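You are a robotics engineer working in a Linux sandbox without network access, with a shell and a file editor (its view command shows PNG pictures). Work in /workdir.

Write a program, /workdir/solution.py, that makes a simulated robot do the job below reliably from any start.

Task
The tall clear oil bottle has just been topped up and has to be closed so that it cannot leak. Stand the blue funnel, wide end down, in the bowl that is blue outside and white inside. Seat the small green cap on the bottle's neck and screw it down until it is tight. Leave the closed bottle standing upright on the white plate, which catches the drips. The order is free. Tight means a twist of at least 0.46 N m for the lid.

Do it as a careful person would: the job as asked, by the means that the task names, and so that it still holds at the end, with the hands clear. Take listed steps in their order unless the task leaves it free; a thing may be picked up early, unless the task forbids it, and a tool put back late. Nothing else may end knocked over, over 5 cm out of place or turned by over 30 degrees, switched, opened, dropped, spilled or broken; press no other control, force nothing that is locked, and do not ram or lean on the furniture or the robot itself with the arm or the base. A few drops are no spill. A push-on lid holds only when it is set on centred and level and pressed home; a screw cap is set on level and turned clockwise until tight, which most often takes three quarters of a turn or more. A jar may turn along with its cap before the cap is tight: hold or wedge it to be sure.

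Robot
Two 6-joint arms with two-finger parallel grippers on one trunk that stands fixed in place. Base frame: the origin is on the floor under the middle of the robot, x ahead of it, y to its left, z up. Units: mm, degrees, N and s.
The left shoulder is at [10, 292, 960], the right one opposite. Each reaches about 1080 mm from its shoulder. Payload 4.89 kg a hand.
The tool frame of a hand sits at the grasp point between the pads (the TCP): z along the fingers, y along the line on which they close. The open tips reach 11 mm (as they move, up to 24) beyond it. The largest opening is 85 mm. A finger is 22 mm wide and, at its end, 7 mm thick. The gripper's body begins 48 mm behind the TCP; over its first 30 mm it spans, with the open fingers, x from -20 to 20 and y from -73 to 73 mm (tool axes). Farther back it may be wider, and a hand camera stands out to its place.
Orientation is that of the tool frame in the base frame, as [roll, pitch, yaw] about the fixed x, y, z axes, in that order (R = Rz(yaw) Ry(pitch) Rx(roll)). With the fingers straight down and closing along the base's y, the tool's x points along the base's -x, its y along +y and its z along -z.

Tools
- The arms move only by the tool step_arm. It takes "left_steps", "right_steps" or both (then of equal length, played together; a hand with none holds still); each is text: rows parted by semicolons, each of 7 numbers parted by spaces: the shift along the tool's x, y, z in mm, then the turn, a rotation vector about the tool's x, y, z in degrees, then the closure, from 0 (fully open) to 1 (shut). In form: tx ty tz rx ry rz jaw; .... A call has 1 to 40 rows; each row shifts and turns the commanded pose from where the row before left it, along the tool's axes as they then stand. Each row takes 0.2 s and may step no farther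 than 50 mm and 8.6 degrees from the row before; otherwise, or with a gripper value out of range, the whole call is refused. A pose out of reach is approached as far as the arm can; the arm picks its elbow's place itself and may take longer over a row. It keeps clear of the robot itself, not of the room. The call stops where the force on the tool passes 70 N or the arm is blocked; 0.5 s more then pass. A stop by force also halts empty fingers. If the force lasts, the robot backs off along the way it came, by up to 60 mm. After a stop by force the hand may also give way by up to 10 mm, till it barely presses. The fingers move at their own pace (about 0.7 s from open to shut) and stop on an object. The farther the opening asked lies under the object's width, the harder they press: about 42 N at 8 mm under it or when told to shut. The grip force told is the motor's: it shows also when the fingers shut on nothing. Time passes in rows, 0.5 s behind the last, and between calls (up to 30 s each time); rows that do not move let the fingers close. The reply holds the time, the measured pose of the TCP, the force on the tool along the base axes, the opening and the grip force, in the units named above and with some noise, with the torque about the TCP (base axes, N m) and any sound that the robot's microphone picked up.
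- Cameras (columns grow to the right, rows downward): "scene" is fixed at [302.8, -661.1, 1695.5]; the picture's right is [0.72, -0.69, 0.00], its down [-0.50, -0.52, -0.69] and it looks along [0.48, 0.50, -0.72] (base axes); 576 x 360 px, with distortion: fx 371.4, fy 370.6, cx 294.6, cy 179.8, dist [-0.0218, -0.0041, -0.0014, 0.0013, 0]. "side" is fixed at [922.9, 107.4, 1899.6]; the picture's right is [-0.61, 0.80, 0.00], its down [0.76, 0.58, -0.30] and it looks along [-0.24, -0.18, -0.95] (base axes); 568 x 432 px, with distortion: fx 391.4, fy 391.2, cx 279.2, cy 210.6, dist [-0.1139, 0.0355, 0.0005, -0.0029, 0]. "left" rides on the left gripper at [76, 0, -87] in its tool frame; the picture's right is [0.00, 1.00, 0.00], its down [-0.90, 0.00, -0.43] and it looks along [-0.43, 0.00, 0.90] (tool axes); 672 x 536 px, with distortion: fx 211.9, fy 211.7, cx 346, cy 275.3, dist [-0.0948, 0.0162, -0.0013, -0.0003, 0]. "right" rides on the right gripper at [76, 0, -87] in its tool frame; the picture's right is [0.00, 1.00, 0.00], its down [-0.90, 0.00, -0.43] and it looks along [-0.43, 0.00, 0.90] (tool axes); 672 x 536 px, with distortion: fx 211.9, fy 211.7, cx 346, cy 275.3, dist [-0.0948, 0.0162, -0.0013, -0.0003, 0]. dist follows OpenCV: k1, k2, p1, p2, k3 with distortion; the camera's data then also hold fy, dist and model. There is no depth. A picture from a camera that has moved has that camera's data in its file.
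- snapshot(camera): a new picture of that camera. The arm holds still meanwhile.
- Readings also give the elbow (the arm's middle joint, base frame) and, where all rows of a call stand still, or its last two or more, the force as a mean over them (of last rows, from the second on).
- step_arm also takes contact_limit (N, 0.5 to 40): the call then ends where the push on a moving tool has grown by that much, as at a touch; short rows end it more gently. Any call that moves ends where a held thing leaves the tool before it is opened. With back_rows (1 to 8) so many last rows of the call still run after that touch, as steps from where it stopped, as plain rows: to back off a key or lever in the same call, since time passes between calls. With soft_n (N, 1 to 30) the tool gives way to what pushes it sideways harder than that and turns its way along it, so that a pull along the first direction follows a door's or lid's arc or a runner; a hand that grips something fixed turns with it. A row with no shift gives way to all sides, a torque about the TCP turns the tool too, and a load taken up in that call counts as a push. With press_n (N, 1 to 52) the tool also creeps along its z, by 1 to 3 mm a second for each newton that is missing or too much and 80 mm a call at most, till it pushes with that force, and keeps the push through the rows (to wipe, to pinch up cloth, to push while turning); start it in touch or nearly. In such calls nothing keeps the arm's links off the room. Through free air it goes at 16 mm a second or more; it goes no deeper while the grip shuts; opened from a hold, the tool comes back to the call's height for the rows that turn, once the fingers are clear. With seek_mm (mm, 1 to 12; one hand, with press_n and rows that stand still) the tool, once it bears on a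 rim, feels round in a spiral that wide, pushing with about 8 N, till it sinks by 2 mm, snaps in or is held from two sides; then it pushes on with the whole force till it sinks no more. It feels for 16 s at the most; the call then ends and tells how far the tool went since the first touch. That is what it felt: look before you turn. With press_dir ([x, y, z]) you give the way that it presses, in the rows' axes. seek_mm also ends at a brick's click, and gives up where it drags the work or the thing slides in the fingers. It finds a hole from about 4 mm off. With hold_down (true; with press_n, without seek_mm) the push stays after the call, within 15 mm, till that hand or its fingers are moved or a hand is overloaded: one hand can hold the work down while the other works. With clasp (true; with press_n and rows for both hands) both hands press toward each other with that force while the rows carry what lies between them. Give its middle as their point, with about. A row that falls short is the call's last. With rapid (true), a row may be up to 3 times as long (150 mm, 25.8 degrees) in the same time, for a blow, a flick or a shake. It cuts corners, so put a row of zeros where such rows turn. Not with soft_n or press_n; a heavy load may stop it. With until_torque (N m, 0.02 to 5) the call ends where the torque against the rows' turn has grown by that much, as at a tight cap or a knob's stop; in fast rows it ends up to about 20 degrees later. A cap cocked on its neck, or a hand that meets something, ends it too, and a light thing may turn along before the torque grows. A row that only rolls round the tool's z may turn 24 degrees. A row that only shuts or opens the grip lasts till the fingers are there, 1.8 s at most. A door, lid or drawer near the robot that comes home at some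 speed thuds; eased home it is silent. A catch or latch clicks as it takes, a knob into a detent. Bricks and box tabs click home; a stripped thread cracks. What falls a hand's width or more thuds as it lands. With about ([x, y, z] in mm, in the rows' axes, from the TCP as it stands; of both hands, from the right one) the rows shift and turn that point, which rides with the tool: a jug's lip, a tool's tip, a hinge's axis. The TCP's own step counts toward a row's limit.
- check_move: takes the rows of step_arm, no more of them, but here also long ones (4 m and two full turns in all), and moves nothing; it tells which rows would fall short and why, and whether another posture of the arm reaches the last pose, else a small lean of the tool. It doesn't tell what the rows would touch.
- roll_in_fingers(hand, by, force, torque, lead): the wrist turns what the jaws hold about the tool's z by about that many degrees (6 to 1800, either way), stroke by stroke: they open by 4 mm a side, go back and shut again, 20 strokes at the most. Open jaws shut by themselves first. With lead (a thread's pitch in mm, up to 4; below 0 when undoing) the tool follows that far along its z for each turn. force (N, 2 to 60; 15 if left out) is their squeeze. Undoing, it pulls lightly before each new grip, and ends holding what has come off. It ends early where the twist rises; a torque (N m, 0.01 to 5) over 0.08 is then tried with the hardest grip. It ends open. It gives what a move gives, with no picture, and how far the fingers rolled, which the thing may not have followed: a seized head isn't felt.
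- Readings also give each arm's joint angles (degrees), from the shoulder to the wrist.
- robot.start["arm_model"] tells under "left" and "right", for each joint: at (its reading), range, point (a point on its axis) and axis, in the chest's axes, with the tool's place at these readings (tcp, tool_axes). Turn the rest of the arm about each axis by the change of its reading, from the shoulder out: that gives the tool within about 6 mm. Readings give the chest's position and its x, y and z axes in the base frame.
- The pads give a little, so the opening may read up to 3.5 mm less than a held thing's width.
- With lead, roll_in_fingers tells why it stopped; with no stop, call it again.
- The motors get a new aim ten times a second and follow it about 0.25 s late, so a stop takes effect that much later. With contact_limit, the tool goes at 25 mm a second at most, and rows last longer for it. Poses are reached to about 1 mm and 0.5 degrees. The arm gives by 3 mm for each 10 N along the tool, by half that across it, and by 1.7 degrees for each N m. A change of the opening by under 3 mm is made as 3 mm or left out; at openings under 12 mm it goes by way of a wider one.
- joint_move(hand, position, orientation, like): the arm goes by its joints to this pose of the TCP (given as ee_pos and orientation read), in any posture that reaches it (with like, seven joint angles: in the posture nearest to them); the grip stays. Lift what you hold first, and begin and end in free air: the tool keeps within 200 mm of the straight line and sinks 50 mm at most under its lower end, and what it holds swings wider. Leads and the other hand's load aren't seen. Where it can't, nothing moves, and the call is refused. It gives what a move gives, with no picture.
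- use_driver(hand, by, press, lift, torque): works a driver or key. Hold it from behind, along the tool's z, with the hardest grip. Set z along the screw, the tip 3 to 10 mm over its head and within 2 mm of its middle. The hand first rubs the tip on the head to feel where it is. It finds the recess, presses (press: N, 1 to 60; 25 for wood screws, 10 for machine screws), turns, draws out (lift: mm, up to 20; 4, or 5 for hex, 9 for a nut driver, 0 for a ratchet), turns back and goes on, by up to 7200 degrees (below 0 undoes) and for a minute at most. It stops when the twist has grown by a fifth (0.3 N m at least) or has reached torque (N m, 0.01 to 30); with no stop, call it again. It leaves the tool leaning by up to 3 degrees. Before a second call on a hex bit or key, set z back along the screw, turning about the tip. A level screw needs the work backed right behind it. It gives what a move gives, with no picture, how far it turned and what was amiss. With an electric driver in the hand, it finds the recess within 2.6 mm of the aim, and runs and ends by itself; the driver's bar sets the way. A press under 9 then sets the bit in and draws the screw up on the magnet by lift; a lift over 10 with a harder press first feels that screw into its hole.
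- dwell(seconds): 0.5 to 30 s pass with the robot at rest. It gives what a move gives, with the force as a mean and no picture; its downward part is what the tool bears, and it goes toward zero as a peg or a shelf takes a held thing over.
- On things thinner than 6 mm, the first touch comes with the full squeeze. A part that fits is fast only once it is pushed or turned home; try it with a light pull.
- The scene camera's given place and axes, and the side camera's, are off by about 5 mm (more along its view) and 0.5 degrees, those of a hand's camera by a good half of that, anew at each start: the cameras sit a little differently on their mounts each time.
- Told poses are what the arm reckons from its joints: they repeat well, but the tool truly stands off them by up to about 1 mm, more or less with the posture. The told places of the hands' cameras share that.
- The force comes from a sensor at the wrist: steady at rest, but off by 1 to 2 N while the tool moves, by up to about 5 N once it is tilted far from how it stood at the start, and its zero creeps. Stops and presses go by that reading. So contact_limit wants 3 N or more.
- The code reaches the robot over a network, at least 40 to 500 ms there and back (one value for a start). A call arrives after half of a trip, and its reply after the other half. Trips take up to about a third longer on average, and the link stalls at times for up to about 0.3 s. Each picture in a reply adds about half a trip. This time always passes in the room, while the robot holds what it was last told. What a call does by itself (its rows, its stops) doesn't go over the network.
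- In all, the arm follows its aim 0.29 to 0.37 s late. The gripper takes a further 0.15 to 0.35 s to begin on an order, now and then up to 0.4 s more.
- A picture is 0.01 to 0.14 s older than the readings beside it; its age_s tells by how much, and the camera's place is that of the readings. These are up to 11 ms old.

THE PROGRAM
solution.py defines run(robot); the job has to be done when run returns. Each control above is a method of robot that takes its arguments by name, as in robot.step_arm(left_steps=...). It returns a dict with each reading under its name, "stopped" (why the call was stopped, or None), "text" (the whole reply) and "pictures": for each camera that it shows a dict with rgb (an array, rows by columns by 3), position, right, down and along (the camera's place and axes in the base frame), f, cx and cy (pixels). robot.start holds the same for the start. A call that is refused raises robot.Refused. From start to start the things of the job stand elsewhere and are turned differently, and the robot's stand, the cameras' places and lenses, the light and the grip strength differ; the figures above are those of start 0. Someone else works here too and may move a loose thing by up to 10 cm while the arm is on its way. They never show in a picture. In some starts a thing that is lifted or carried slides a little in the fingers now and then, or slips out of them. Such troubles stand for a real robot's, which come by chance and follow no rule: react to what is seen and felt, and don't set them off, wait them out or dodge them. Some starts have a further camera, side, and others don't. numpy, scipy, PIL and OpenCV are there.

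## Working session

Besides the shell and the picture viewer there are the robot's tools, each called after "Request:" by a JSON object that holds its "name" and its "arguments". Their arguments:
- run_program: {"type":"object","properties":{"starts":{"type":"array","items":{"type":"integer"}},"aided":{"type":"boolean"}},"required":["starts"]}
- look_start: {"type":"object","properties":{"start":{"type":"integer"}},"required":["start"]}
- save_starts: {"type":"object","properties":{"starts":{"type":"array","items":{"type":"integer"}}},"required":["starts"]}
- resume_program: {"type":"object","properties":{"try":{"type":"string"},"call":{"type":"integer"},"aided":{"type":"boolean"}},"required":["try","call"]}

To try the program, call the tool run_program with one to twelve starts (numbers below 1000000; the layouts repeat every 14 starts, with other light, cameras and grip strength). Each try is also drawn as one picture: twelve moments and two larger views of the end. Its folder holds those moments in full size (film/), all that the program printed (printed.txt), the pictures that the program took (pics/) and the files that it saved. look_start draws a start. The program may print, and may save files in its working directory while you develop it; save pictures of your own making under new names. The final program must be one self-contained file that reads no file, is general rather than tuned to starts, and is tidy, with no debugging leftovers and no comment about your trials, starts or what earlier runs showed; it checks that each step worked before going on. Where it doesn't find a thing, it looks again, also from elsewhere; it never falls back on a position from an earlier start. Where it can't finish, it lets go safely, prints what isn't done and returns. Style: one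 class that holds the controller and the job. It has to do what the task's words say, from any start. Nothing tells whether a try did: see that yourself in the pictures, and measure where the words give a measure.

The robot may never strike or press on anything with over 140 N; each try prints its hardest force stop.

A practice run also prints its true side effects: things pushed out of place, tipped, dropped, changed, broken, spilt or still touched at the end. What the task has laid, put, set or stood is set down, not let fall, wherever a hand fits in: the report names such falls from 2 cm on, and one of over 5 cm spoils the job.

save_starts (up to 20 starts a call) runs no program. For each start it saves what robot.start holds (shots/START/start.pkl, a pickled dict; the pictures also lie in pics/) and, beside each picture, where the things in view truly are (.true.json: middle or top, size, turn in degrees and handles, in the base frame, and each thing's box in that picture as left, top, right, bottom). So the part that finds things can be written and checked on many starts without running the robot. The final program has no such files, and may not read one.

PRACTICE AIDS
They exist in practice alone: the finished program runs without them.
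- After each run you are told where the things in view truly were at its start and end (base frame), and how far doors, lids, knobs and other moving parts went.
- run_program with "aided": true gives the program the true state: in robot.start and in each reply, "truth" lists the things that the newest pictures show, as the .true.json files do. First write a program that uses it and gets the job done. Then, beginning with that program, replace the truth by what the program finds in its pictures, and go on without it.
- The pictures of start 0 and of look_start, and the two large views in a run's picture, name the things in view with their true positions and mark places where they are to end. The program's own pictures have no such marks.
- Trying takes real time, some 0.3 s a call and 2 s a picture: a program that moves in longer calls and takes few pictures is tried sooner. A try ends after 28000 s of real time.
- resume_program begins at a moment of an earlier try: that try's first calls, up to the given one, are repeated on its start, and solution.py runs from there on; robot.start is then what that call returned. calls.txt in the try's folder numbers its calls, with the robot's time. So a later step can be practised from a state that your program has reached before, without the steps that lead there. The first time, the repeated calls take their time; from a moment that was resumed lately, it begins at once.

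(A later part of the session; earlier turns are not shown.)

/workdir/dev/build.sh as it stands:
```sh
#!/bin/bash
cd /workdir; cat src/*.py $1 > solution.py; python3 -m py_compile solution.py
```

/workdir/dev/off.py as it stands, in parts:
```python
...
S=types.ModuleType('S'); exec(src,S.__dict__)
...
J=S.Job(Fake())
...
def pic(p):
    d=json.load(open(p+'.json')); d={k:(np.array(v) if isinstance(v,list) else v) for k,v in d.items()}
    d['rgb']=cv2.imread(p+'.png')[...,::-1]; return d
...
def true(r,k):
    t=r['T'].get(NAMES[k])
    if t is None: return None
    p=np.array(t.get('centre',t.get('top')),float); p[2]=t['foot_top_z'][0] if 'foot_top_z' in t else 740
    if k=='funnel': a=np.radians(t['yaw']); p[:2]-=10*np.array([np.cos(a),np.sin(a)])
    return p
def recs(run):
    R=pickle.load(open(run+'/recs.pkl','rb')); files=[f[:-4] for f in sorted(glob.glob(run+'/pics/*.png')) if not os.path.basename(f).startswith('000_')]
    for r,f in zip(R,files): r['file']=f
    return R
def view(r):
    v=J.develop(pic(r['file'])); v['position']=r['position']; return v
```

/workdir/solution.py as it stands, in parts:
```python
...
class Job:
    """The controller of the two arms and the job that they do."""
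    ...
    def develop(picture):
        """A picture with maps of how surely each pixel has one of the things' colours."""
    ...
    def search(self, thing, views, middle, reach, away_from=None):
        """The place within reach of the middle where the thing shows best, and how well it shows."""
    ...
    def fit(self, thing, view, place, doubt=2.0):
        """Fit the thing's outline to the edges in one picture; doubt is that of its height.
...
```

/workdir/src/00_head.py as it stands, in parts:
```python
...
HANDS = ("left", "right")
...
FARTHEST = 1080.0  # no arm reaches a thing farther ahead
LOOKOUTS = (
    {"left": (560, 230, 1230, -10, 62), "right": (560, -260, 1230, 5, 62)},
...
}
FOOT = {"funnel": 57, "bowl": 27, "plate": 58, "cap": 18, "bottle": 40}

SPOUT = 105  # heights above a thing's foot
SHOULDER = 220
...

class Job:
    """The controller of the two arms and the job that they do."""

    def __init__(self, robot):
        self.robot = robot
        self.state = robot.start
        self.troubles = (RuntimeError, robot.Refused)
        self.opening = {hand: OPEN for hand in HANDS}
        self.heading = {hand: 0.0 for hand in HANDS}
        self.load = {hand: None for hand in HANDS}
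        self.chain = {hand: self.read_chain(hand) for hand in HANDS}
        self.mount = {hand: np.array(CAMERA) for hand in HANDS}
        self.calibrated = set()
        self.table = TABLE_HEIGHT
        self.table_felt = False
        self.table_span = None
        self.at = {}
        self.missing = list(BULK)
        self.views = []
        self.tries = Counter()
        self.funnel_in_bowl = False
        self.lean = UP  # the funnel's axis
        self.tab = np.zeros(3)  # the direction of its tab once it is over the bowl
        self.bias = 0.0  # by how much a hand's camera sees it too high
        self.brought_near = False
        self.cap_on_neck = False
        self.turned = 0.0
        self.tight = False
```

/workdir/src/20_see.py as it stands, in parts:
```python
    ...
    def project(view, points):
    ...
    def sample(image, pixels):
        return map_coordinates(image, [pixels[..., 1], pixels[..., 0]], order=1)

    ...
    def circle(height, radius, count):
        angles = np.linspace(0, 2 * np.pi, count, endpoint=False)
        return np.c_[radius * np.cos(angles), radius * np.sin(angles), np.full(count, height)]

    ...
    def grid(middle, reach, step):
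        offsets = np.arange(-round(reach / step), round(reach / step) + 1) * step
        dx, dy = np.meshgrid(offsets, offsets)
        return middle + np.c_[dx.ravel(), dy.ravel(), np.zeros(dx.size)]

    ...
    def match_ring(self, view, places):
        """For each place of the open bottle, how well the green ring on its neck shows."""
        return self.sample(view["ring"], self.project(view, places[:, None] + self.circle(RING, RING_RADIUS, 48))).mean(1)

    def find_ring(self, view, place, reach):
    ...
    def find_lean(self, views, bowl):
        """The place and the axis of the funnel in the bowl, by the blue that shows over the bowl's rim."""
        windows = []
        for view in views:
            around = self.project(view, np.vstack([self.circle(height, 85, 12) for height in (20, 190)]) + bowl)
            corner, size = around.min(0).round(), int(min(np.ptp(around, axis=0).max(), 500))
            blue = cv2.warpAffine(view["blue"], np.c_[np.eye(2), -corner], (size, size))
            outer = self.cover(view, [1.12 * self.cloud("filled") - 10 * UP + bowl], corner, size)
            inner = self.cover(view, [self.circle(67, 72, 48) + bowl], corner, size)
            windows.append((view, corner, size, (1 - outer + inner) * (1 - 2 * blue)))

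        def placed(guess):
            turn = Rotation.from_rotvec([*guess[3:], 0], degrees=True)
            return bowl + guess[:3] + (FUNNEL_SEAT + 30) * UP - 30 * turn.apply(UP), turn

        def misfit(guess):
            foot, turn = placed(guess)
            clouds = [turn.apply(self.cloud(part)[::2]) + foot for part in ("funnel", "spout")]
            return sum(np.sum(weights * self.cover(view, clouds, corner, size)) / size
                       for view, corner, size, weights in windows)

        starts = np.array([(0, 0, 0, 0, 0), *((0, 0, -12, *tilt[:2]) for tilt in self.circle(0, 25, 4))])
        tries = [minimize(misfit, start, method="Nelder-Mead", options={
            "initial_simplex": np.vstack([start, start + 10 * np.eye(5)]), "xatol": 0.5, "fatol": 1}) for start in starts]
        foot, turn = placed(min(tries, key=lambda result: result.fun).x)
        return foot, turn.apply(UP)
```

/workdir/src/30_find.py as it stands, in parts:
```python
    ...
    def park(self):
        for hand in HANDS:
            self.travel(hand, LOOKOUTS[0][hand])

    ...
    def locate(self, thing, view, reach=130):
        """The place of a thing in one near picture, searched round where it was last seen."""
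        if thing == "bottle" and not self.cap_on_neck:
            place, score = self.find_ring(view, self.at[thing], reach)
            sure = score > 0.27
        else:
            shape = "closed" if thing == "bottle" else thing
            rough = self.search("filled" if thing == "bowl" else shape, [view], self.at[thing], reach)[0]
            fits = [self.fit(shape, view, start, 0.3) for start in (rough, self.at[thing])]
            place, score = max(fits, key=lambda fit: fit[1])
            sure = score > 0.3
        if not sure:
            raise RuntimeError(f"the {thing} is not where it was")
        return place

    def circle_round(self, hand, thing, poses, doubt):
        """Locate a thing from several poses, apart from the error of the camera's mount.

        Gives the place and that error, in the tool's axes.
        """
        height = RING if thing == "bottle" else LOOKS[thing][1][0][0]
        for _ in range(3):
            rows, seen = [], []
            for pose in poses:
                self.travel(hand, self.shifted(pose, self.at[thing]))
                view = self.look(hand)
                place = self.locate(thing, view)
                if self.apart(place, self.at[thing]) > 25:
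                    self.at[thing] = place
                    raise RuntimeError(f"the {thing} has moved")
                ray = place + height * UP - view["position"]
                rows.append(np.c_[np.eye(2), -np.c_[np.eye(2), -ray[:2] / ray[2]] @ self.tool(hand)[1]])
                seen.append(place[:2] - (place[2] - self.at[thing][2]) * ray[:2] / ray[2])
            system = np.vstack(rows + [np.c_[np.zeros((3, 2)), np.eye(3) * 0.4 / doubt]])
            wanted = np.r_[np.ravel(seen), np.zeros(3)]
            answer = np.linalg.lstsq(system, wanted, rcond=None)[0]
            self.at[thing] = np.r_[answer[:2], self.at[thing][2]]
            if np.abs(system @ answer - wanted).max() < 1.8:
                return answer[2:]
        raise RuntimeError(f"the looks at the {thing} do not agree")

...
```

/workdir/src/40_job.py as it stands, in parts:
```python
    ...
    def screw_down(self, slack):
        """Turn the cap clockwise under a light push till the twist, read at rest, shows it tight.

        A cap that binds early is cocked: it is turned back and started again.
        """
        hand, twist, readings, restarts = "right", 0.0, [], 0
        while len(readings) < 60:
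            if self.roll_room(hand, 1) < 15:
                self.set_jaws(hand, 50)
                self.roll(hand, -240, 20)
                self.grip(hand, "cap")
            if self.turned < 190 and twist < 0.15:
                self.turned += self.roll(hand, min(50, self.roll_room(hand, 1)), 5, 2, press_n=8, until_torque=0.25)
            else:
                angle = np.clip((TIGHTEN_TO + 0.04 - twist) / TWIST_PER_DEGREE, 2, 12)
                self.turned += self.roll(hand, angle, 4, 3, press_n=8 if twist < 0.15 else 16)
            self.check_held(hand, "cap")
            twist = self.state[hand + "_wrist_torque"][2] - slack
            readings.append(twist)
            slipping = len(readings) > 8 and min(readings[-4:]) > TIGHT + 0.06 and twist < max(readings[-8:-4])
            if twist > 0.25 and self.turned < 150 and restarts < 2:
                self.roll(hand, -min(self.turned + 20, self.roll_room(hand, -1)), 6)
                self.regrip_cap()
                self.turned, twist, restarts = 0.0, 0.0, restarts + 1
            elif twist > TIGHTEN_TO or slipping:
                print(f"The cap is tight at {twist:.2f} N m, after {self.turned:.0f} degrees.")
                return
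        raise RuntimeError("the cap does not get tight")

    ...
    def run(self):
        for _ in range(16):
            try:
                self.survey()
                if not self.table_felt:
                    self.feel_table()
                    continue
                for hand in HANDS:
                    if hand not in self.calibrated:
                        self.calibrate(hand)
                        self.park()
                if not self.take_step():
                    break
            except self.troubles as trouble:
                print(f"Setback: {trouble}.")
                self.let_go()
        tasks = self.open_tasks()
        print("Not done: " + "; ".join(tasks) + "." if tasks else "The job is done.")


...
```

```bash
cd /workdir; python3 - <<'EOF'
p='src/00_head.py'; s=open(p).read()
a=s.index("SPOUT = 105"); b=s.index("\n\nclass Job")
s=s[:a]+'''# Heights above a thing's foot.
SPOUT = 105  # where the funnel is gripped
CAP_GRIP = 24.5  # where the TCP is when the fingertips hold the cap
CAP_LOOK = 90  # where the TCP is to look at the cap
SHOULDER = 220  # where the bottle is held against the twist
RING = 253  # the green ring that stays on its neck
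CLOSED_CAP = 259  # the foot of the cap when it is screwed down
NECK = 262  # where the open bottle is carried
MOUTH = 273
NECK_LOOK = 362  # where the TCP is to look at the neck
# Heights above the table.
PLATE_FLOOR = 6
FUNNEL_SEAT = 57  # the funnel's foot when it stands in the bowl
FUNNEL_LIFT = 100  # and when it is carried

RING_RADIUS = 17.3
TAB_RADIUS = 68  # of the tab on the funnel's rim
TAB_SHIFT = 11  # the funnel's axis from the bowl's, away from the tab
WIDTHS = {"spout": (9, 27), "neck": (25, 41), "shoulder": (50, 78), "cap": (32, 40)}  # of a good grip
TIPS_AT_40 = 22.3  # how far the fingertips reach beyond the TCP at an opening of 40
STANDOFF = 100  # how far back along the fingers a grasp begins
AMPLE = 20  # room that needs no search for more
TIGHT = 0.46
TIGHTEN_TO = 0.65
TWIST_PER_DEGREE = 0.042  # how fast the twist grows once the cap bears on the mouth
'''+s[b:]
s=s.replace('''FOOT = {"funnel": 57, "bowl": 27, "plate": 58, "cap": 18, "bottle": 40}''','''FOOT = {"funnel": 57, "bowl": 27, "plate": 58, "cap": 18, "bottle": 40}  # radii''')
s=s.replace('''LOOKOUTS = (''','''LOOKOUTS = (  # poses to survey the table from; the hands wait at the first''')
s=s.replace('''        self.load = {hand: None for hand in HANDS}
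''','''        self.load = {hand: None for hand in HANDS}  # (thing, its place from the TCP)
''')
s=s.replace('''        self.table_span = None
        self.at = {}
''','''        self.table_span = None  # two corners of the area in which things were seen
        self.at = {}  # where each thing was last seen
''')
s=s.replace('''        self.turned = 0.0
''','''        self.turned = 0.0  # how far the cap has been screwed on
''')
open(p,'w').write(s)

p='src/20_see.py'; s=open(p).read()
s=s.replace('''        return self.sample(view["ring"], self.project(view, places[:, None] + self.circle(RING, RING_RADIUS, 48))).mean(1)
''','''        rings = places[:, None] + self.circle(RING, RING_RADIUS, 48)
        return self.sample(view["ring"], self.project(view, rings)).mean(1)
''')
s=s.replace('''        tries = [minimize(misfit, start, method="Nelder-Mead", options={
            "initial_simplex": np.vstack([start, start + 10 * np.eye(5)]), "xatol": 0.5, "fatol": 1}) for start in starts]
        foot, turn = placed(min(tries, key=lambda result: result.fun).x)
''','''        simplices = [np.vstack([start, start + 10 * np.eye(5)]) for start in starts]
        results = [minimize(misfit, simplex[0], method="Nelder-Mead",
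                            options={"initial_simplex": simplex, "xatol": 0.5, "fatol": 1}) for simplex in simplices]
        foot, turn = placed(min(results, key=lambda result: result.fun).x)
''')
open(p,'w').write(s)

p='src/30_find.py'; s=open(p).read()
s=s.replace('''        self.park()
        corners = [place[:2] + side * FOOT[thing] for thing, place in self.at.items() for side in (-1, 1)]
        corners += [] if self.table_span is None else list(self.table_span)
        if corners:
            self.table_span = np.array([np.min(corners, 0), np.max(corners, 0)])
''','''        self.park()
        if not self.at:
            raise RuntimeError("none of the things is in sight")
        corners = [place[:2] + side * FOOT[thing] for thing, place in self.at.items() for side in (-1, 1)]
        corners += [] if self.table_span is None else list(self.table_span)
        self.table_span = np.array([np.min(corners, 0), np.max(corners, 0)])
''')
s=s.replace('''        Gives the place and that error, in the tool's axes.
''','''        Gives that error, in the tool's axes.
''')
open(p,'w').write(s)

p='src/40_job.py'; s=open(p).read()
s=s.replace('''print(f"The cap is tight at {twist:.2f} N m, after {self.turned:.0f} degrees.")''','''print(f"The cap took {max(readings[-8:]):.2f} N m after {self.turned:.0f} degrees.")''')
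open(p,'w').write(s)
EOF
dev/build.sh; awk 'length>120{print FILENAME": "FNR": "length}' src/*.py; tail -5 solution.py; grep -c "" solution.py
```

```text
        print("Not done: " + "; ".join(tasks) + "." if tasks else "The job is done.")


def run(robot):
    Job(robot).run()
1141
```

Request:
{"name": "run_program", "arguments": {"starts": [1000,1001,1002,1003,1004,1005,1006,1007,1008,1009,1010,1011]}}

```text
start 1000: the program ran to its end; ended at 352 s after 186 calls; force stops 0; side effects: none; picture: runs/031_start1000/film.png
truly, at the start (base frame, mm): funnel middle [725.0, 197.0, 802.0], turned 159.0 degrees; glaze bowl top [799.0, 424.0, 748.0], turned 124.0 degrees; sunflower oil bottle middle [943.0, -47.0, 876.0], turned -80.0 degrees; plate top [859.0, -355.0, 746.0], turned -150.0 degrees
truly, at the end (base frame, mm): funnel middle [800.0, 423.0, 861.0], turned 175.0 degrees; glaze bowl top [801.0, 423.0, 748.0], turned 126.0 degrees; sunflower oil bottle middle [858.0, -355.0, 883.0], turned -98.0 degrees; plate top [859.0, -355.0, 746.0], turned -150.0 degrees; lid middle [858.0, -355.0, 1014.0], turned 57.0 degrees
The cap took 0.67 N m after 262 degrees.
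The job is done.

start 1001: the program ran to its end; ended at 318 s after 164 calls; force stops 0; side effects: none; picture: runs/031_start1001/film.png
truly, at the start (base frame, mm): funnel middle [768.0, 224.0, 802.0], turned -12.0 degrees; glaze bowl top [727.0, 451.0, 748.0], turned 75.0 degrees; sunflower oil bottle middle [906.0, -106.0, 876.0], turned 170.0 degrees; plate top [859.0, -340.0, 746.0], turned -17.0 degrees
truly, at the end (base frame, mm): funnel middle [726.0, 451.0, 861.0], turned 6.0 degrees; glaze bowl top [726.0, 450.0, 748.0], turned 74.0 degrees; sunflower oil bottle middle [858.0, -340.0, 883.0], turned 149.0 degrees; plate top [859.0, -340.0, 746.0], turned -17.0 degrees; lid middle [858.0, -340.0, 1014.0], turned 50.0 degrees
The cap took 0.77 N m after 272 degrees.
The job is done.

start 1002: the program ran to its end; ended at 306 s after 159 calls; force stops 0; side effects: none; picture: runs/031_start1002/film.png
truly, at the start (base frame, mm): funnel middle [647.0, 241.0, 802.0], turned -86.0 degrees; glaze bowl top [751.0, 453.0, 748.0], turned -107.0 degrees; sunflower oil bottle middle [945.0, -39.0, 876.0], turned -66.0 degrees; plate top [844.0, -489.0, 746.0], turned 88.0 degrees
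truly, at the end (base frame, mm): funnel middle [747.0, 454.0, 859.0], turned -67.0 degrees; sunflower oil bottle middle [845.0, -485.0, 883.0], turned -93.0 degrees; plate top [844.0, -489.0, 746.0], turned 88.0 degrees; lid middle [845.0, -485.0, 1014.0], turned -161.0 degrees
The cap took 0.69 N m after 265 degrees.
The job is done.

start 1003: the program ran to its end; ended at 277 s after 150 calls; force stops 0; side effects: none; picture: runs/031_start1003/film.png
truly, at the start (base frame, mm): funnel middle [641.0, 1.0, 802.0], turned -140.0 degrees; glaze bowl top [710.0, 314.0, 748.0], turned 143.0 degrees; sunflower oil bottle middle [842.0, -247.0, 876.0], turned -98.0 degrees; plate top [691.0, -528.0, 746.0], turned -170.0 degrees
truly, at the end (base frame, mm): funnel middle [711.0, 315.0, 860.0], turned -114.0 degrees; glaze bowl top [711.0, 315.0, 748.0], turned 144.0 degrees; sunflower oil bottle middle [688.0, -528.0, 883.0], turned -122.0 degrees; plate top [691.0, -528.0, 746.0], turned -170.0 degrees; lid middle [688.0, -527.0, 1014.0], turned 132.0 degrees
The cap took 0.64 N m after 273 degrees.
The job is done.

start 1004: the program ran to its end; ended at 357 s after 173 calls; force stops 0; side effects: none; picture: runs/031_start1004/film.png
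truly, at the start (base frame, mm): funnel middle [740.0, 95.0, 802.0], turned -127.0 degrees; glaze bowl top [808.0, 336.0, 748.0], turned -55.0 degrees; sunflower oil bottle middle [980.0, 108.0, 876.0], turned -43.0 degrees; plate top [845.0, -532.0, 746.0], turned -138.0 degrees
truly, at the end (base frame, mm): funnel middle [810.0, 336.0, 859.0], turned -116.0 degrees; glaze bowl top [809.0, 337.0, 748.0], turned -55.0 degrees; sunflower oil bottle middle [844.0, -533.0, 883.0], turned -96.0 degrees; plate top [845.0, -532.0, 746.0], turned -138.0 degrees; lid middle [844.0, -533.0, 1014.0], turned 45.0 degrees
Setback: the funnel has moved.
The cap took 0.73 N m after 262 degrees.
The job is done.

start 1005: the program ran to its end; ended at 317 s after 167 calls; force stops 0; side effects: none; picture: runs/031_start1005/film.png
truly, at the start (base frame, mm): funnel middle [686.0, 58.0, 802.0], turned 122.0 degrees; glaze bowl top [688.0, 398.0, 748.0], turned 29.0 degrees; sunflower oil bottle middle [832.0, 72.0, 876.0], turned 76.0 degrees; plate top [738.0, -491.0, 746.0], turned 125.0 degrees
truly, at the end (base frame, mm): funnel middle [686.0, 397.0, 859.0], turned 151.0 degrees; glaze bowl top [687.0, 397.0, 748.0], turned 31.0 degrees; sunflower oil bottle middle [736.0, -491.0, 883.0], turned 25.0 degrees; plate top [738.0, -491.0, 746.0], turned 125.0 degrees; lid middle [736.0, -491.0, 1014.0], turned 134.0 degrees
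The cap took 0.67 N m after 277 degrees.
The job is done.

start 1006: the program ran to its end; ended at 355 s after 159 calls; force stops 0; side effects: none; picture: runs/031_start1006/film.png
truly, at the start (base frame, mm): funnel middle [775.0, 76.0, 802.0], turned 43.0 degrees; glaze bowl top [872.0, 363.0, 748.0], turned 163.0 degrees; sunflower oil bottle middle [962.0, -38.0, 876.0], turned -47.0 degrees; plate top [899.0, -481.0, 746.0], turned -9.0 degrees
truly, at the end (base frame, mm): funnel middle [870.0, 361.0, 860.0], turned 66.0 degrees; glaze bowl top [870.0, 361.0, 748.0], turned 163.0 degrees; sunflower oil bottle middle [901.0, -481.0, 883.0], turned -74.0 degrees; plate top [899.0, -481.0, 746.0], turned -9.0 degrees
The cap took 0.68 N m after 262 degrees.
The job is done.

start 1007: the program ran to its end; ended at 323 s after 142 calls; force stops 0; side effects: none; picture: runs/031_start1007/film.png
truly, at the start (base frame, mm): funnel middle [929.0, -58.0, 802.0], turned 3.0 degrees; glaze bowl top [739.0, 243.0, 748.0], turned -140.0 degrees; sunflower oil bottle middle [793.0, -92.0, 876.0], turned 6.0 degrees; plate top [799.0, -407.0, 746.0], turned -176.0 degrees
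truly, at the end (base frame, mm): funnel middle [736.0, 244.0, 859.0], turned 20.0 degrees; glaze bowl top [737.0, 242.0, 748.0], turned -139.0 degrees; sunflower oil bottle middle [796.0, -407.0, 883.0], turned -24.0 degrees; plate top [799.0, -407.0, 746.0], turned -176.0 degrees; lid middle [796.0, -407.0, 1014.0], turned 115.0 degrees
The cap took 0.66 N m after 275 degrees.
The job is done.

start 1008: the program ran to its end; ended at 364 s after 203 calls; force stops 0; side effects: none; picture: runs/031_start1008/film.png
truly, at the start (base frame, mm): funnel middle [743.0, -54.0, 802.0], turned -180.0 degrees; glaze bowl top [869.0, 254.0, 748.0], turned -9.0 degrees; sunflower oil bottle middle [890.0, 46.0, 876.0], turned -94.0 degrees; plate top [758.0, -462.0, 746.0], turned 70.0 degrees
truly, at the end (base frame, mm): funnel middle [862.0, 255.0, 859.0], turned -145.0 degrees; glaze bowl top [862.0, 254.0, 748.0], turned -5.0 degrees; sunflower oil bottle middle [759.0, -464.0, 883.0], turned -138.0 degrees; plate top [758.0, -462.0, 746.0], turned 70.0 degrees; lid middle [759.0, -464.0, 1014.0], turned 146.0 degrees
Setback: the funnel has moved.
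Setback: the bowl is not where it was.
The cap took 0.70 N m after 270 degrees.
The job is done.

start 1009: the program ran to its end; ended at 317 s after 175 calls; force stops 0; side effects: none; picture: runs/031_start1009/film.png
truly, at the start (base frame, mm): funnel middle [783.0, 73.0, 802.0], turned -5.0 degrees; glaze bowl top [751.0, 285.0, 748.0], turned -165.0 degrees; sunflower oil bottle middle [919.0, 63.0, 876.0], turned 170.0 degrees; plate top [817.0, -424.0, 746.0], turned 56.0 degrees
truly, at the end (base frame, mm): funnel middle [750.0, 285.0, 860.0], turned 11.0 degrees; glaze bowl top [750.0, 284.0, 748.0], turned -166.0 degrees; sunflower oil bottle middle [813.0, -424.0, 883.0], turned 122.0 degrees; plate top [817.0, -424.0, 746.0], turned 56.0 degrees; lid middle [813.0, -424.0, 1014.0], turned 65.0 degrees
The cap took 0.77 N m after 276 degrees.
The job is done.

start 1010: the program ran to its end; ended at 298 s after 161 calls; force stops 0; side effects: none; picture: runs/031_start1010/film.png
truly, at the start (base frame, mm): funnel middle [620.0, -63.0, 802.0], turned 102.0 degrees; glaze bowl top [608.0, 287.0, 748.0], turned 175.0 degrees; sunflower oil bottle middle [872.0, 70.0, 876.0], turned 32.0 degrees; plate top [766.0, -416.0, 746.0], turned -21.0 degrees
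truly, at the end (base frame, mm): funnel middle [607.0, 286.0, 859.0], turned 129.0 degrees; glaze bowl top [608.0, 287.0, 748.0], turned 170.0 degrees; sunflower oil bottle middle [767.0, -418.0, 883.0], turned -9.0 degrees; plate top [766.0, -416.0, 746.0], turned -21.0 degrees; lid middle [767.0, -418.0, 1014.0], turned 141.0 degrees
The cap took 0.79 N m after 272 degrees.
The job is done.

start 1011: the program ran to its end; ended at 323 s after 172 calls; force stops 0; side effects: none; picture: runs/031_start1011/film.png
truly, at the start (base frame, mm): funnel middle [706.0, 126.0, 802.0], turned -135.0 degrees; glaze bowl top [769.0, 452.0, 748.0], turned 136.0 degrees; sunflower oil bottle middle [862.0, 87.0, 876.0], turned -70.0 degrees; plate top [694.0, -437.0, 746.0], turned -138.0 degrees
truly, at the end (base frame, mm): funnel middle [771.0, 451.0, 859.0], turned -105.0 degrees; glaze bowl top [770.0, 451.0, 748.0], turned 134.0 degrees; sunflower oil bottle middle [694.0, -436.0, 883.0], turned -117.0 degrees; plate top [694.0, -437.0, 746.0], turned -138.0 degrees; lid middle [694.0, -436.0, 1014.0], turned 135.0 degrees
The cap took 0.71 N m after 279 degrees.
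The job is done.
```

View /workdir/runs/031_start1008/film.png

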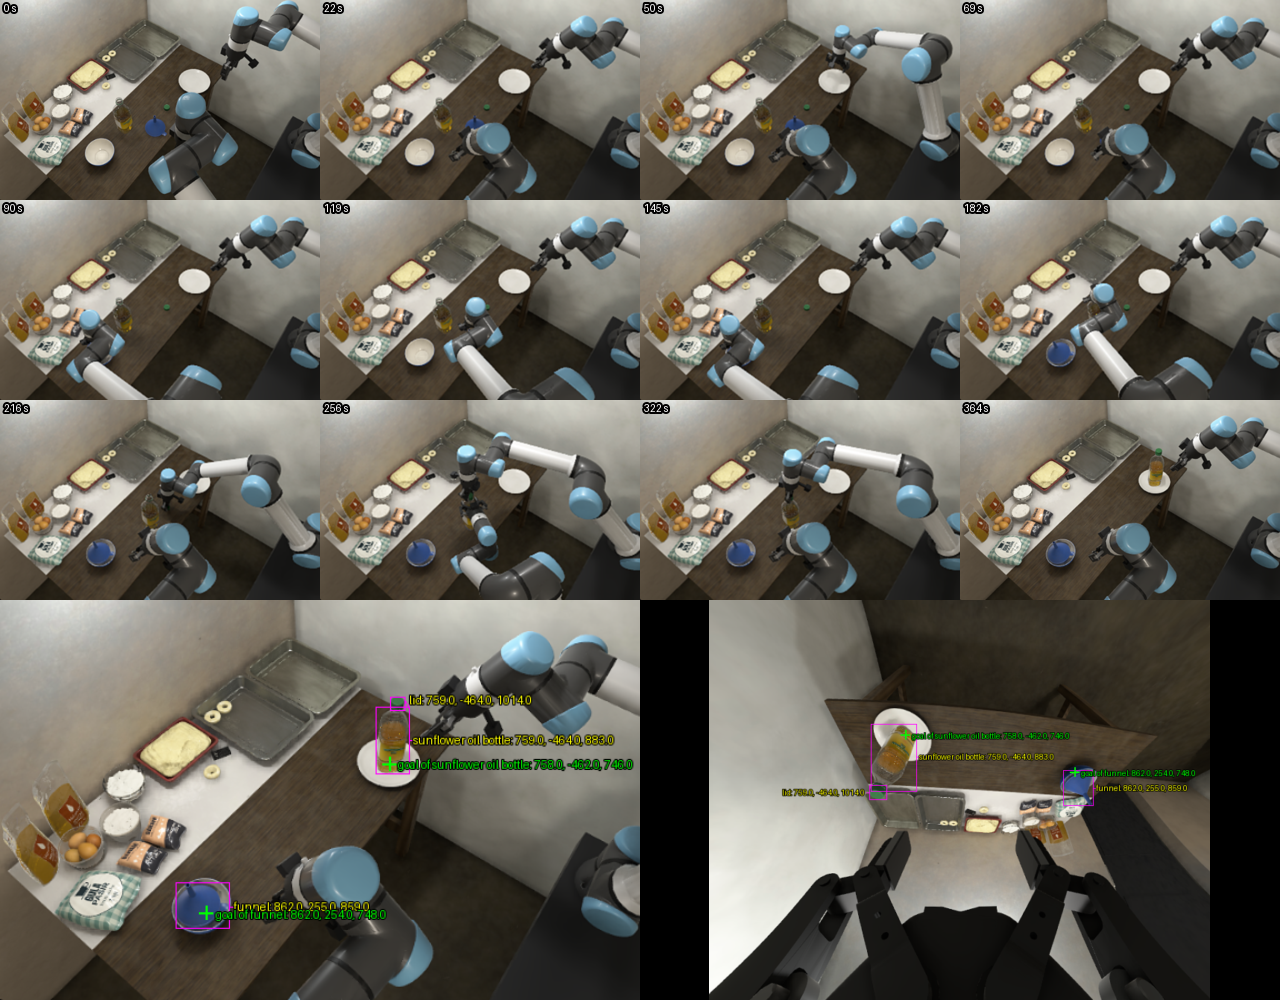

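```bash
cd /workdir; cp solution.py dev/solution_v1_unaided.py; ls runs/031_start1008/pics | grep png | tr '\n' ' '; sed -n 40,100p runs/031_start1008/calls.txt | tr '\n' ';'; cat runs/031_start1008/printed.txt
```

```text
000_left.png 000_right.png 000_scene.png 000_side.png 003_left.png 004_right.png 015_left.png 016_right.png 021_left.png 023_left.png 026_left.png 028_left.png 033_right.png 036_right.png 038_right.png 041_right.png 046_left.png 048_left.png 052_left.png 053_right.png 058_left.png 060_left.png 068_left.png 079_left.png 081_right.png 086_left.png 088_left.png 096_left.png 098_left.png 100_left.png 109_left.png 110_right.png 115_left.png 117_left.png 135_left.png 136_right.png 141_right.png 143_right.png 145_right.png 147_right.png 153_right.png 155_right.png 157_right.png 160_right.png 165_right.png 168_right.png 170_right.png 172_right.png 205_left.png 206_right.png 210_right.png 212_right.png 226_right.png 229_right.png 235_left.png 236_right.png 40 69.1 s step_arm;41 70.0 s step_arm;42 70.0 s snapshot;43 70.2 s snapshot;44 72.7 s step_arm;45 73.6 s step_arm;46 76.3 s step_arm;47 76.3 s snapshot;48 78.2 s step_arm;49 78.2 s snapshot;50 81.2 s step_arm;51 83.1 s step_arm;52 84.4 s step_arm;53 86.6 s step_arm;54 90.3 s step_arm;55 90.4 s snapshot;56 91.5 s step_arm;57 100.3 s step_arm;58 102.4 s step_arm;59 105.0 s step_arm;60 107.1 s step_arm;61 109.2 s step_arm;62 111.8 s step_arm;63 112.7 s step_arm;64 112.8 s snapshot;65 112.9 s snapshot;66 115.4 s step_arm;67 116.3 s step_arm;68 119.0 s step_arm;69 119.1 s snapshot;70 120.9 s step_arm;71 121.0 s snapshot;72 124.0 s step_arm;73 126.1 s step_arm;74 127.4 s step_arm;75 129.7 s step_arm;76 133.3 s step_arm;77 133.4 s snapshot;78 134.8 s step_arm;79 134.8 s snapshot;80 135.9 s step_arm;81 136.0 s snapshot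;82 144.9 s step_arm;83 149.6 s step_arm;84 151.7 s step_arm;85 153.7 s step_arm;86 157.1 s step_arm;87 157.9 s step_arm;88 158.0 s snapshot;89 158.1 s snapshot;90 161.1 s step_arm;91 161.9 s step_arm;92 165.2 s step_arm;93 165.3 s snapshot;94 168.1 s step_arm;95 168.1 s snapshot;96 171.3 s step_arm;97 172.4 s step_arm;98 174.2 s step_arm;99 175.5 s step_arm;100 176.8 s step_arm;Setback: the funnel has moved.
Setback: the bowl is not where it was.
The cap took 0.70 N m after 270 degrees.
The job is done.
```

```bash
cd /workdir; python3 -c "
from PIL import Image
a=[Image.open('runs/031_start1008/pics/%s.png'%n) for n in ('068_left','096_left')]
im=Image.new('RGB',(1344,536)); [im.paste(x,(672*i,0)) for i,x in enumerate(a)]; im.save('/tmp/v.png')"; cat runs/031_start1008/pics/068_left.json; ls dev
```

```text
{"position": [774.4, 269.9, 1007.4], "right": [0.2055, 0.9786, -0.0069], "down": [0.7417, -0.1512, 0.6535], "along": [0.6385, -0.1395, -0.757], "f": 211.9, "cx": 346.0, "cy": 275.3, "fy": 211.7, "dist": [-0.0948, 0.0162, -0.0013, -0.0003, 0], "model": "radial", "age_s": 0.041}base.py
build.sh
cam.py
collect.py
crop.py
e1.py
e2.py
e3.py
kin.py
last.sh
m.py
mont.py
off.py
plan14.py
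solution_dev_026.py
solution_v1_unaided.py
t.py
t_b56.py
t_b61.py
t_b62.py
t_inb.py
t_lean.py
t_ring.py
t_ring2.py
t_ring3.py
t_surv.py
test_lift.py
wrap.py
```

View /tmp/v.png

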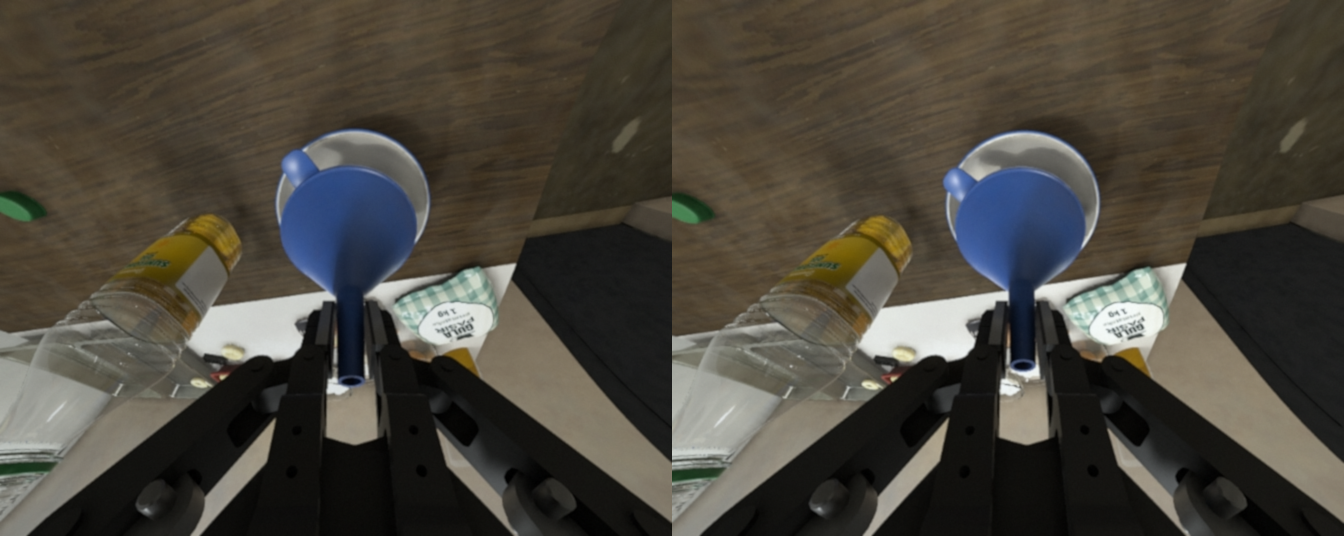

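```bash
cd /workdir; cat dev/off.py; cat > dev/t_bowl.py <<'EOF'
import sys; sys.path.insert(0,'/workdir'); sys.path.insert(0,'/workdir/dev')
import json, numpy as np
from PIL import Image
import solution as S
j=S.Job.__new__(S.Job); j.cap_on_neck=False
def load(p):
    d=json.load(open(p+'.json')); d={k:(np.array(v) if isinstance(v,list) else v) for k,v in d.items()}; d['rgb']=np.array(Image.open(p+'.png').convert('RGB')); return j.develop(d)
for n in ('068_left','096_left','098_left','100_left'):
    v=load('runs/031_start1008/pics/'+n); at=np.array([869,254,740.5])
    rough=j.search('filled',[v],at,130)
    print(n,rough,[j.fit('bowl',v,s,0.3) for s in (rough[0],at)])
EOF
python3 dev/t_bowl.py; grep -h "locate bowl" runs/0[23]*/log.txt | awk '{for(i=1;i<=NF;i++) if($i=="q") print $(i+1)}' | sort -n | head -40 | tr '\n' ' '
```

```text
import sys,pickle,glob,time,numpy as np,types
np.set_printoptions(precision=1,suppress=True,linewidth=200)
src=''.join(open(f).read() for f in sorted(glob.glob('/workdir/src/*.py')))
S=types.ModuleType('S'); exec(src,S.__dict__)
class Fake:
    Refused=KeyError
    def __init__(s,n=0): s.start=pickle.load(open(f'/workdir/shots/{n}/start.pkl','rb'))
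J=S.Job(Fake())
import json,cv2,os
def pic(p):
    d=json.load(open(p+'.json')); d={k:(np.array(v) if isinstance(v,list) else v) for k,v in d.items()}
    d['rgb']=cv2.imread(p+'.png')[...,::-1]; return d
NAMES={'funnel':'funnel','bowl':'glaze bowl','plate':'plate','cap':'lid','bottle':'sunflower oil bottle'}
def true(r,k):
    t=r['T'].get(NAMES[k])
    if t is None: return None
    p=np.array(t.get('centre',t.get('top')),float); p[2]=t['foot_top_z'][0] if 'foot_top_z' in t else 740
    if k=='funnel': a=np.radians(t['yaw']); p[:2]-=10*np.array([np.cos(a),np.sin(a)])
    return p
def recs(run):
    R=pickle.load(open(run+'/recs.pkl','rb')); files=[f[:-4] for f in sorted(glob.glob(run+'/pics/*.png')) if not os.path.basename(f).startswith('000_')]
    for r,f in zip(R,files): r['file']=f
    return R
def view(r):
    v=J.develop(pic(r['file'])); v['position']=r['position']; return v
068_left (array([890. , 245. , 740.5]), np.float64(0.5656434297561646)) [(array([890. , 245. , 740.5]), 0.0), (array([867.52063412, 255.3262601 , 740.51251688]), np.float64(0.53125))]
096_left (array([863. , 254. , 740.5]), np.float64(0.6348957419395447)) [(array([867.4689143 , 255.82792575, 740.51204145]), np.float64(0.53125)), (array([867.38340295, 255.92640432, 740.51193005]), np.float64(0.5416666666666666))]
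098_left (array([863. , 254. , 740.5]), np.float64(0.6017860174179077)) [(array([866.89430244, 254.84643831, 740.51231151]), np.float64(0.46875)), (array([866.89379122, 254.84681619, 740.51231153]), np.float64(0.46875))]
100_left (array([866. , 257. , 740.5]), np.float64(0.6000623106956482)) [(array([866.65029901, 254.92629965, 740.5123449 ]), np.float64(0.4479166666666667)), (array([866.63810411, 254.92605257, 740.51234621]), np.float64(0.4479166666666667))]
0.34 0.35 0.42 0.43 0.48 0.49 0.50 0.51 0.52 0.53 0.53 0.53 0.54 0.54 0.55 0.55 0.56 0.56 0.56 0.56 0.57 0.57 0.57 0.57 0.58 0.58 0.58 0.58 0.58 0.58 0.58 0.59 0.59 0.59 0.60 0.60 0.60 0.60 0.61 0.61 
```

```bash
cd /workdir; python3 - <<'EOF'
p='src/30_find.py'; s=open(p).read()
s=s.replace("for start in (rough, self.at[thing])]","for start in (rough, *self.grid(self.at[thing], 8, 8))]")
open(p,'w').write(s)
EOF
cat > dev/t_bowl.py <<'EOF'
import sys; sys.path.insert(0,'/workdir/dev')
from off import *
v=J.develop(pic('/workdir/runs/031_start1008/pics/068_left'))
for dx in (-16,-10,0,10,16):
    row=[]
    for dy in (-16,-10,0,10,16):
        J.at['bowl']=np.array([868+dx,255+dy,740.5])
        try: row.append(str(J.locate('bowl',v)[:2]))
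        except RuntimeError: row.append('fail')
    print(row)
errs={}
t0=time.time(); n=0
for run in sorted(glob.glob('/workdir/runs/030_*')):
    for r in recs(run):
        c=r['caller'][-1]
        if c not in ('line_up_funnel','close_in','circle_round','carry_bottle','take_cap'): continue
        v=view(r)
        for k in ('bowl','plate','funnel','cap'):
            t=true(r,k)
            if t is None or k not in r['at'] or np.linalg.norm(r['tool'][0][:2]-t[:2])>130 or t[2]>745 or np.linalg.norm((r['at'][k]-t)[:2])>25: continue
            if k=='plate' and c not in('carry_bottle','circle_round'): continue
            if k=='bowl' and c not in('line_up_funnel','circle_round'): continue
            if k=='funnel' and c!='close_in': continue
            if k=='cap' and (c not in('circle_round','take_cap') or r['tool'][0][2]>900): continue
            J.at=dict(r['at']); n+=1
            try: errs.setdefault(k,[]).append(np.linalg.norm((J.locate(k,v)-t)[:2]))
            except RuntimeError: print('fail',r['file'],k,c)
for k,e in errs.items(): print(k,len(e),np.percentile(e,[50,90,100]))
print((time.time()-t0)/n)
EOF
python3 dev/t_bowl.py
```

```text
['[867.5 255.3]', '[867.5 255.3]', '[867.5 255.3]', '[867.5 255.3]', '[867.5 255.3]']
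['[867.5 255.3]', '[867.5 255.3]', '[867.5 255.3]', '[867.5 255.3]', '[867.5 255.3]']
['[867.5 255.3]', '[867.5 255.3]', '[867.5 255.3]', '[867.5 255.3]', '[867.5 255.3]']
['[867.5 255.3]', '[867.5 255.3]', '[867.5 255.3]', '[866.6 256.7]', '[867.5 255.3]']
['[867.5 255.3]', '[867.5 255.3]', '[867.5 255.3]', '[867.5 255.3]', '[867.5 255.3]']
bowl 79 [1.7 4.6 8.3]
plate 63 [2.7 4.2 8.2]
funnel 26 [0.7 1.7 2.6]
cap 48 [0.9 2.3 4.1]
0.37428075627044394
```

```bash
cd /workdir; dev/build.sh dev/wrap.py
```

```text
(no output)
```

Request:
{"name": "run_program", "arguments": {"starts": [83,84,85,86,87,88,89,90,91,92,93,94], "aided": true}}

```text
start 83: the program ran to its end; ended at 282 s after 146 calls; force stops 0; side effects: none; picture: runs/032_start83/film.png
truly, at the start (base frame, mm): funnel middle [929.0, -58.0, 802.0], turned 3.0 degrees; glaze bowl top [739.0, 243.0, 748.0], turned -140.0 degrees; sunflower oil bottle middle [793.0, -92.0, 876.0], turned 6.0 degrees; plate top [799.0, -407.0, 746.0], turned -176.0 degrees
truly, at the end (base frame, mm): funnel middle [740.0, 241.0, 860.0], turned 17.0 degrees; glaze bowl top [740.0, 242.0, 748.0], turned -139.0 degrees; sunflower oil bottle middle [796.0, -405.0, 883.0], turned -23.0 degrees; plate top [799.0, -407.0, 746.0], turned -176.0 degrees; lid middle [796.0, -405.0, 1014.0], turned 113.0 degrees
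The cap took 0.69 N m after 276 degrees.
The job is done.
cpu 27

start 84: the program ran to its end; ended at 400 s after 218 calls; force stops 0; side effects: none; picture: runs/032_start84/film.png
truly, at the start (base frame, mm): funnel middle [743.0, -54.0, 802.0], turned -180.0 degrees; glaze bowl top [869.0, 254.0, 748.0], turned -9.0 degrees; sunflower oil bottle middle [890.0, 46.0, 876.0], turned -94.0 degrees; plate top [758.0, -462.0, 746.0], turned 70.0 degrees
truly, at the end (base frame, mm): funnel middle [868.0, 255.0, 861.0], turned -157.0 degrees; glaze bowl top [869.0, 255.0, 748.0], turned -7.0 degrees; sunflower oil bottle middle [753.0, -463.0, 883.0], turned -139.0 degrees; plate top [758.0, -462.0, 746.0], turned 70.0 degrees; lid middle [753.0, -463.0, 1014.0], turned 78.0 degrees
The cap took 0.68 N m after 271 degrees.
The job is done.
cpu 41

start 85: the program ran to its end; ended at 365 s after 168 calls; force stops 0; side effects: none; picture: runs/032_start85/film.png
truly, at the start (base frame, mm): funnel middle [783.0, 73.0, 802.0], turned -5.0 degrees; glaze bowl top [751.0, 285.0, 748.0], turned -165.0 degrees; sunflower oil bottle middle [919.0, 63.0, 876.0], turned 170.0 degrees; plate top [817.0, -424.0, 746.0], turned 56.0 degrees
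truly, at the end (base frame, mm): funnel middle [746.0, 285.0, 860.0], turned 11.0 degrees; glaze bowl top [746.0, 284.0, 748.0], turned -166.0 degrees; sunflower oil bottle middle [820.0, -428.0, 883.0], turned 125.0 degrees; plate top [817.0, -424.0, 746.0], turned 56.0 degrees; lid middle [820.0, -428.0, 1014.0], turned 76.0 degrees
Setback: the funnel has moved.
The cap took 0.73 N m after 274 degrees.
The job is done.
cpu 29

start 86: the program ran to its end; ended at 295 s after 165 calls; force stops 0; side effects: none; picture: runs/032_start86/film.png
truly, at the start (base frame, mm): funnel middle [620.0, -63.0, 802.0], turned 102.0 degrees; glaze bowl top [608.0, 287.0, 748.0], turned 175.0 degrees; sunflower oil bottle middle [872.0, 70.0, 876.0], turned 32.0 degrees; plate top [766.0, -416.0, 746.0], turned -21.0 degrees; cereal bowl middle [608.0, 287.0, 774.0], turned 175.0 degrees
truly, at the end (base frame, mm): funnel middle [607.0, 287.0, 860.0], turned 129.0 degrees; glaze bowl top [608.0, 289.0, 748.0], turned 174.0 degrees; sunflower oil bottle middle [766.0, -411.0, 883.0], turned -6.0 degrees; plate top [766.0, -416.0, 746.0], turned -21.0 degrees; lid middle [766.0, -411.0, 1014.0], turned 146.0 degrees
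The cap took 0.70 N m after 272 degrees.
The job is done.
cpu 26

start 87: the program ran to its end; ended at 359 s after 173 calls; force stops 0; side effects: none; picture: runs/032_start87/film.png
truly, at the start (base frame, mm): funnel middle [706.0, 126.0, 802.0], turned -135.0 degrees; glaze bowl top [769.0, 452.0, 748.0], turned 136.0 degrees; sunflower oil bottle middle [862.0, 87.0, 876.0], turned -70.0 degrees; plate top [694.0, -437.0, 746.0], turned -138.0 degrees
truly, at the end (base frame, mm): funnel middle [769.0, 453.0, 861.0], turned -115.0 degrees; glaze bowl top [769.0, 453.0, 748.0], turned 134.0 degrees; sunflower oil bottle middle [696.0, -440.0, 883.0], turned -120.0 degrees; plate top [694.0, -437.0, 746.0], turned -138.0 degrees; lid middle [696.0, -440.0, 1014.0], turned 134.0 degrees
Setback: the funnel has moved.
The cap took 0.68 N m after 270 degrees.
The job is done.
cpu 31

start 88: the program ran to its end; ended at 349 s after 164 calls; force stops 0; side effects: none; picture: runs/032_start88/film.png
truly, at the start (base frame, mm): funnel middle [889.0, 150.0, 802.0], turned -20.0 degrees; glaze bowl top [690.0, 261.0, 748.0], turned -121.0 degrees; sunflower oil bottle middle [640.0, -75.0, 876.0], turned -68.0 degrees; plate top [828.0, -480.0, 746.0], turned -125.0 degrees
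truly, at the end (base frame, mm): funnel middle [690.0, 262.0, 861.0], turned -17.0 degrees; glaze bowl top [690.0, 261.0, 748.0], turned -123.0 degrees; sunflower oil bottle middle [831.0, -479.0, 883.0], turned -109.0 degrees; plate top [828.0, -480.0, 746.0], turned -125.0 degrees; lid middle [831.0, -479.0, 1014.0], turned 39.0 degrees
The cap took 0.66 N m after 270 degrees.
The job is done.
cpu 31

start 89: the program ran to its end; ended at 403 s after 171 calls; force stops 0; side effects: none; picture: runs/032_start89/film.png
truly, at the start (base frame, mm): funnel middle [920.0, 130.0, 802.0], turned 55.0 degrees; glaze bowl top [787.0, 363.0, 748.0], turned -119.0 degrees; sunflower oil bottle middle [915.0, -54.0, 876.0], turned 23.0 degrees; plate top [760.0, -599.0, 746.0], turned -115.0 degrees
truly, at the end (base frame, mm): funnel middle [785.0, 364.0, 861.0], turned 70.0 degrees; glaze bowl top [786.0, 363.0, 748.0], turned -121.0 degrees; sunflower oil bottle middle [757.0, -601.0, 883.0], turned -19.0 degrees; plate top [760.0, -599.0, 746.0], turned -115.0 degrees; lid middle [757.0, -600.0, 1014.0], turned 68.0 degrees
The cap took 0.76 N m after 272 degrees.
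The job is done.
cpu 26

start 90: the program ran to its end; ended at 342 s after 168 calls; force stops 0; side effects: none; picture: runs/032_start90/film.png
truly, at the start (base frame, mm): funnel middle [725.0, 197.0, 802.0], turned 159.0 degrees; glaze bowl top [799.0, 424.0, 748.0], turned 124.0 degrees; sunflower oil bottle middle [943.0, -47.0, 876.0], turned -80.0 degrees; plate top [859.0, -355.0, 746.0], turned -150.0 degrees
truly, at the end (base frame, mm): funnel middle [802.0, 423.0, 859.0], turned -177.0 degrees; glaze bowl top [803.0, 424.0, 748.0], turned 124.0 degrees; sunflower oil bottle middle [864.0, -351.0, 883.0], turned -101.0 degrees; plate top [859.0, -355.0, 746.0], turned -150.0 degrees; lid middle [864.0, -351.0, 1014.0], turned 88.0 degrees
Setback: the funnel has moved.
The cap took 0.68 N m after 263 degrees.
The job is done.
cpu 30

start 91: the program ran to its end; ended at 350 s after 157 calls; force stops 0; side effects: none; picture: runs/032_start91/film.png
truly, at the start (base frame, mm): funnel middle [768.0, 224.0, 802.0], turned -12.0 degrees; glaze bowl top [727.0, 451.0, 748.0], turned 75.0 degrees; sunflower oil bottle middle [906.0, -106.0, 876.0], turned 170.0 degrees; plate top [859.0, -340.0, 746.0], turned -17.0 degrees
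truly, at the end (base frame, mm): funnel middle [726.0, 451.0, 861.0], turned 6.0 degrees; glaze bowl top [726.0, 450.0, 748.0], turned 73.0 degrees; sunflower oil bottle middle [859.0, -339.0, 883.0], turned 154.0 degrees; plate top [859.0, -340.0, 746.0], turned -17.0 degrees; lid middle [859.0, -339.0, 1014.0], turned 56.0 degrees
The cap took 0.70 N m after 265 degrees.
The job is done.
cpu 26

start 92: the program ran to its end; ended at 343 s after 160 calls; force stops 0; side effects: none; picture: runs/032_start92/film.png
truly, at the start (base frame, mm): funnel middle [647.0, 241.0, 802.0], turned -86.0 degrees; glaze bowl top [751.0, 453.0, 748.0], turned -107.0 degrees; sunflower oil bottle middle [945.0, -39.0, 876.0], turned -66.0 degrees; plate top [844.0, -489.0, 746.0], turned 88.0 degrees
truly, at the end (base frame, mm): funnel middle [748.0, 452.0, 861.0], turned -72.0 degrees; glaze bowl top [749.0, 453.0, 748.0], turned -103.0 degrees; sunflower oil bottle middle [839.0, -488.0, 883.0], turned -94.0 degrees; plate top [844.0, -489.0, 746.0], turned 88.0 degrees; lid middle [839.0, -488.0, 1014.0], turned 139.0 degrees
The cap took 0.72 N m after 264 degrees.
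The job is done.
cpu 30

start 93: the program ran to its end; ended at 346 s after 150 calls; force stops 0; side effects: none; picture: runs/032_start93/film.png
truly, at the start (base frame, mm): funnel middle [641.0, 0.0, 802.0], turned -140.0 degrees; glaze bowl top [710.0, 314.0, 748.0], turned 143.0 degrees; sunflower oil bottle middle [842.0, -247.0, 876.0], turned -98.0 degrees; plate top [691.0, -528.0, 746.0], turned -170.0 degrees
truly, at the end (base frame, mm): funnel middle [712.0, 315.0, 859.0], turned -114.0 degrees; glaze bowl top [711.0, 315.0, 748.0], turned 145.0 degrees; sunflower oil bottle middle [695.0, -528.0, 883.0], turned -120.0 degrees; plate top [691.0, -528.0, 746.0], turned -170.0 degrees; lid middle [695.0, -528.0, 1014.0], turned 133.0 degrees
The cap took 0.67 N m after 274 degrees.
The job is done.
cpu 25

start 94: the program ran to its end; ended at 399 s after 190 calls; force stops 0; side effects: none; picture: runs/032_start94/film.png
truly, at the start (base frame, mm): funnel middle [740.0, 95.0, 802.0], turned -127.0 degrees; glaze bowl top [808.0, 336.0, 748.0], turned -55.0 degrees; sunflower oil bottle middle [980.0, 108.0, 876.0], turned -43.0 degrees; plate top [845.0, -532.0, 746.0], turned -138.0 degrees
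truly, at the end (base frame, mm): funnel middle [808.0, 337.0, 860.0], turned -109.0 degrees; glaze bowl top [809.0, 337.0, 748.0], turned -53.0 degrees; sunflower oil bottle middle [839.0, -532.0, 883.0], turned -84.0 degrees; plate top [845.0, -532.0, 746.0], turned -138.0 degrees; lid middle [839.0, -532.0, 1014.0], turned 141.0 degrees
The cap took 0.71 N m after 271 degrees.
The job is done.
cpu 35
```

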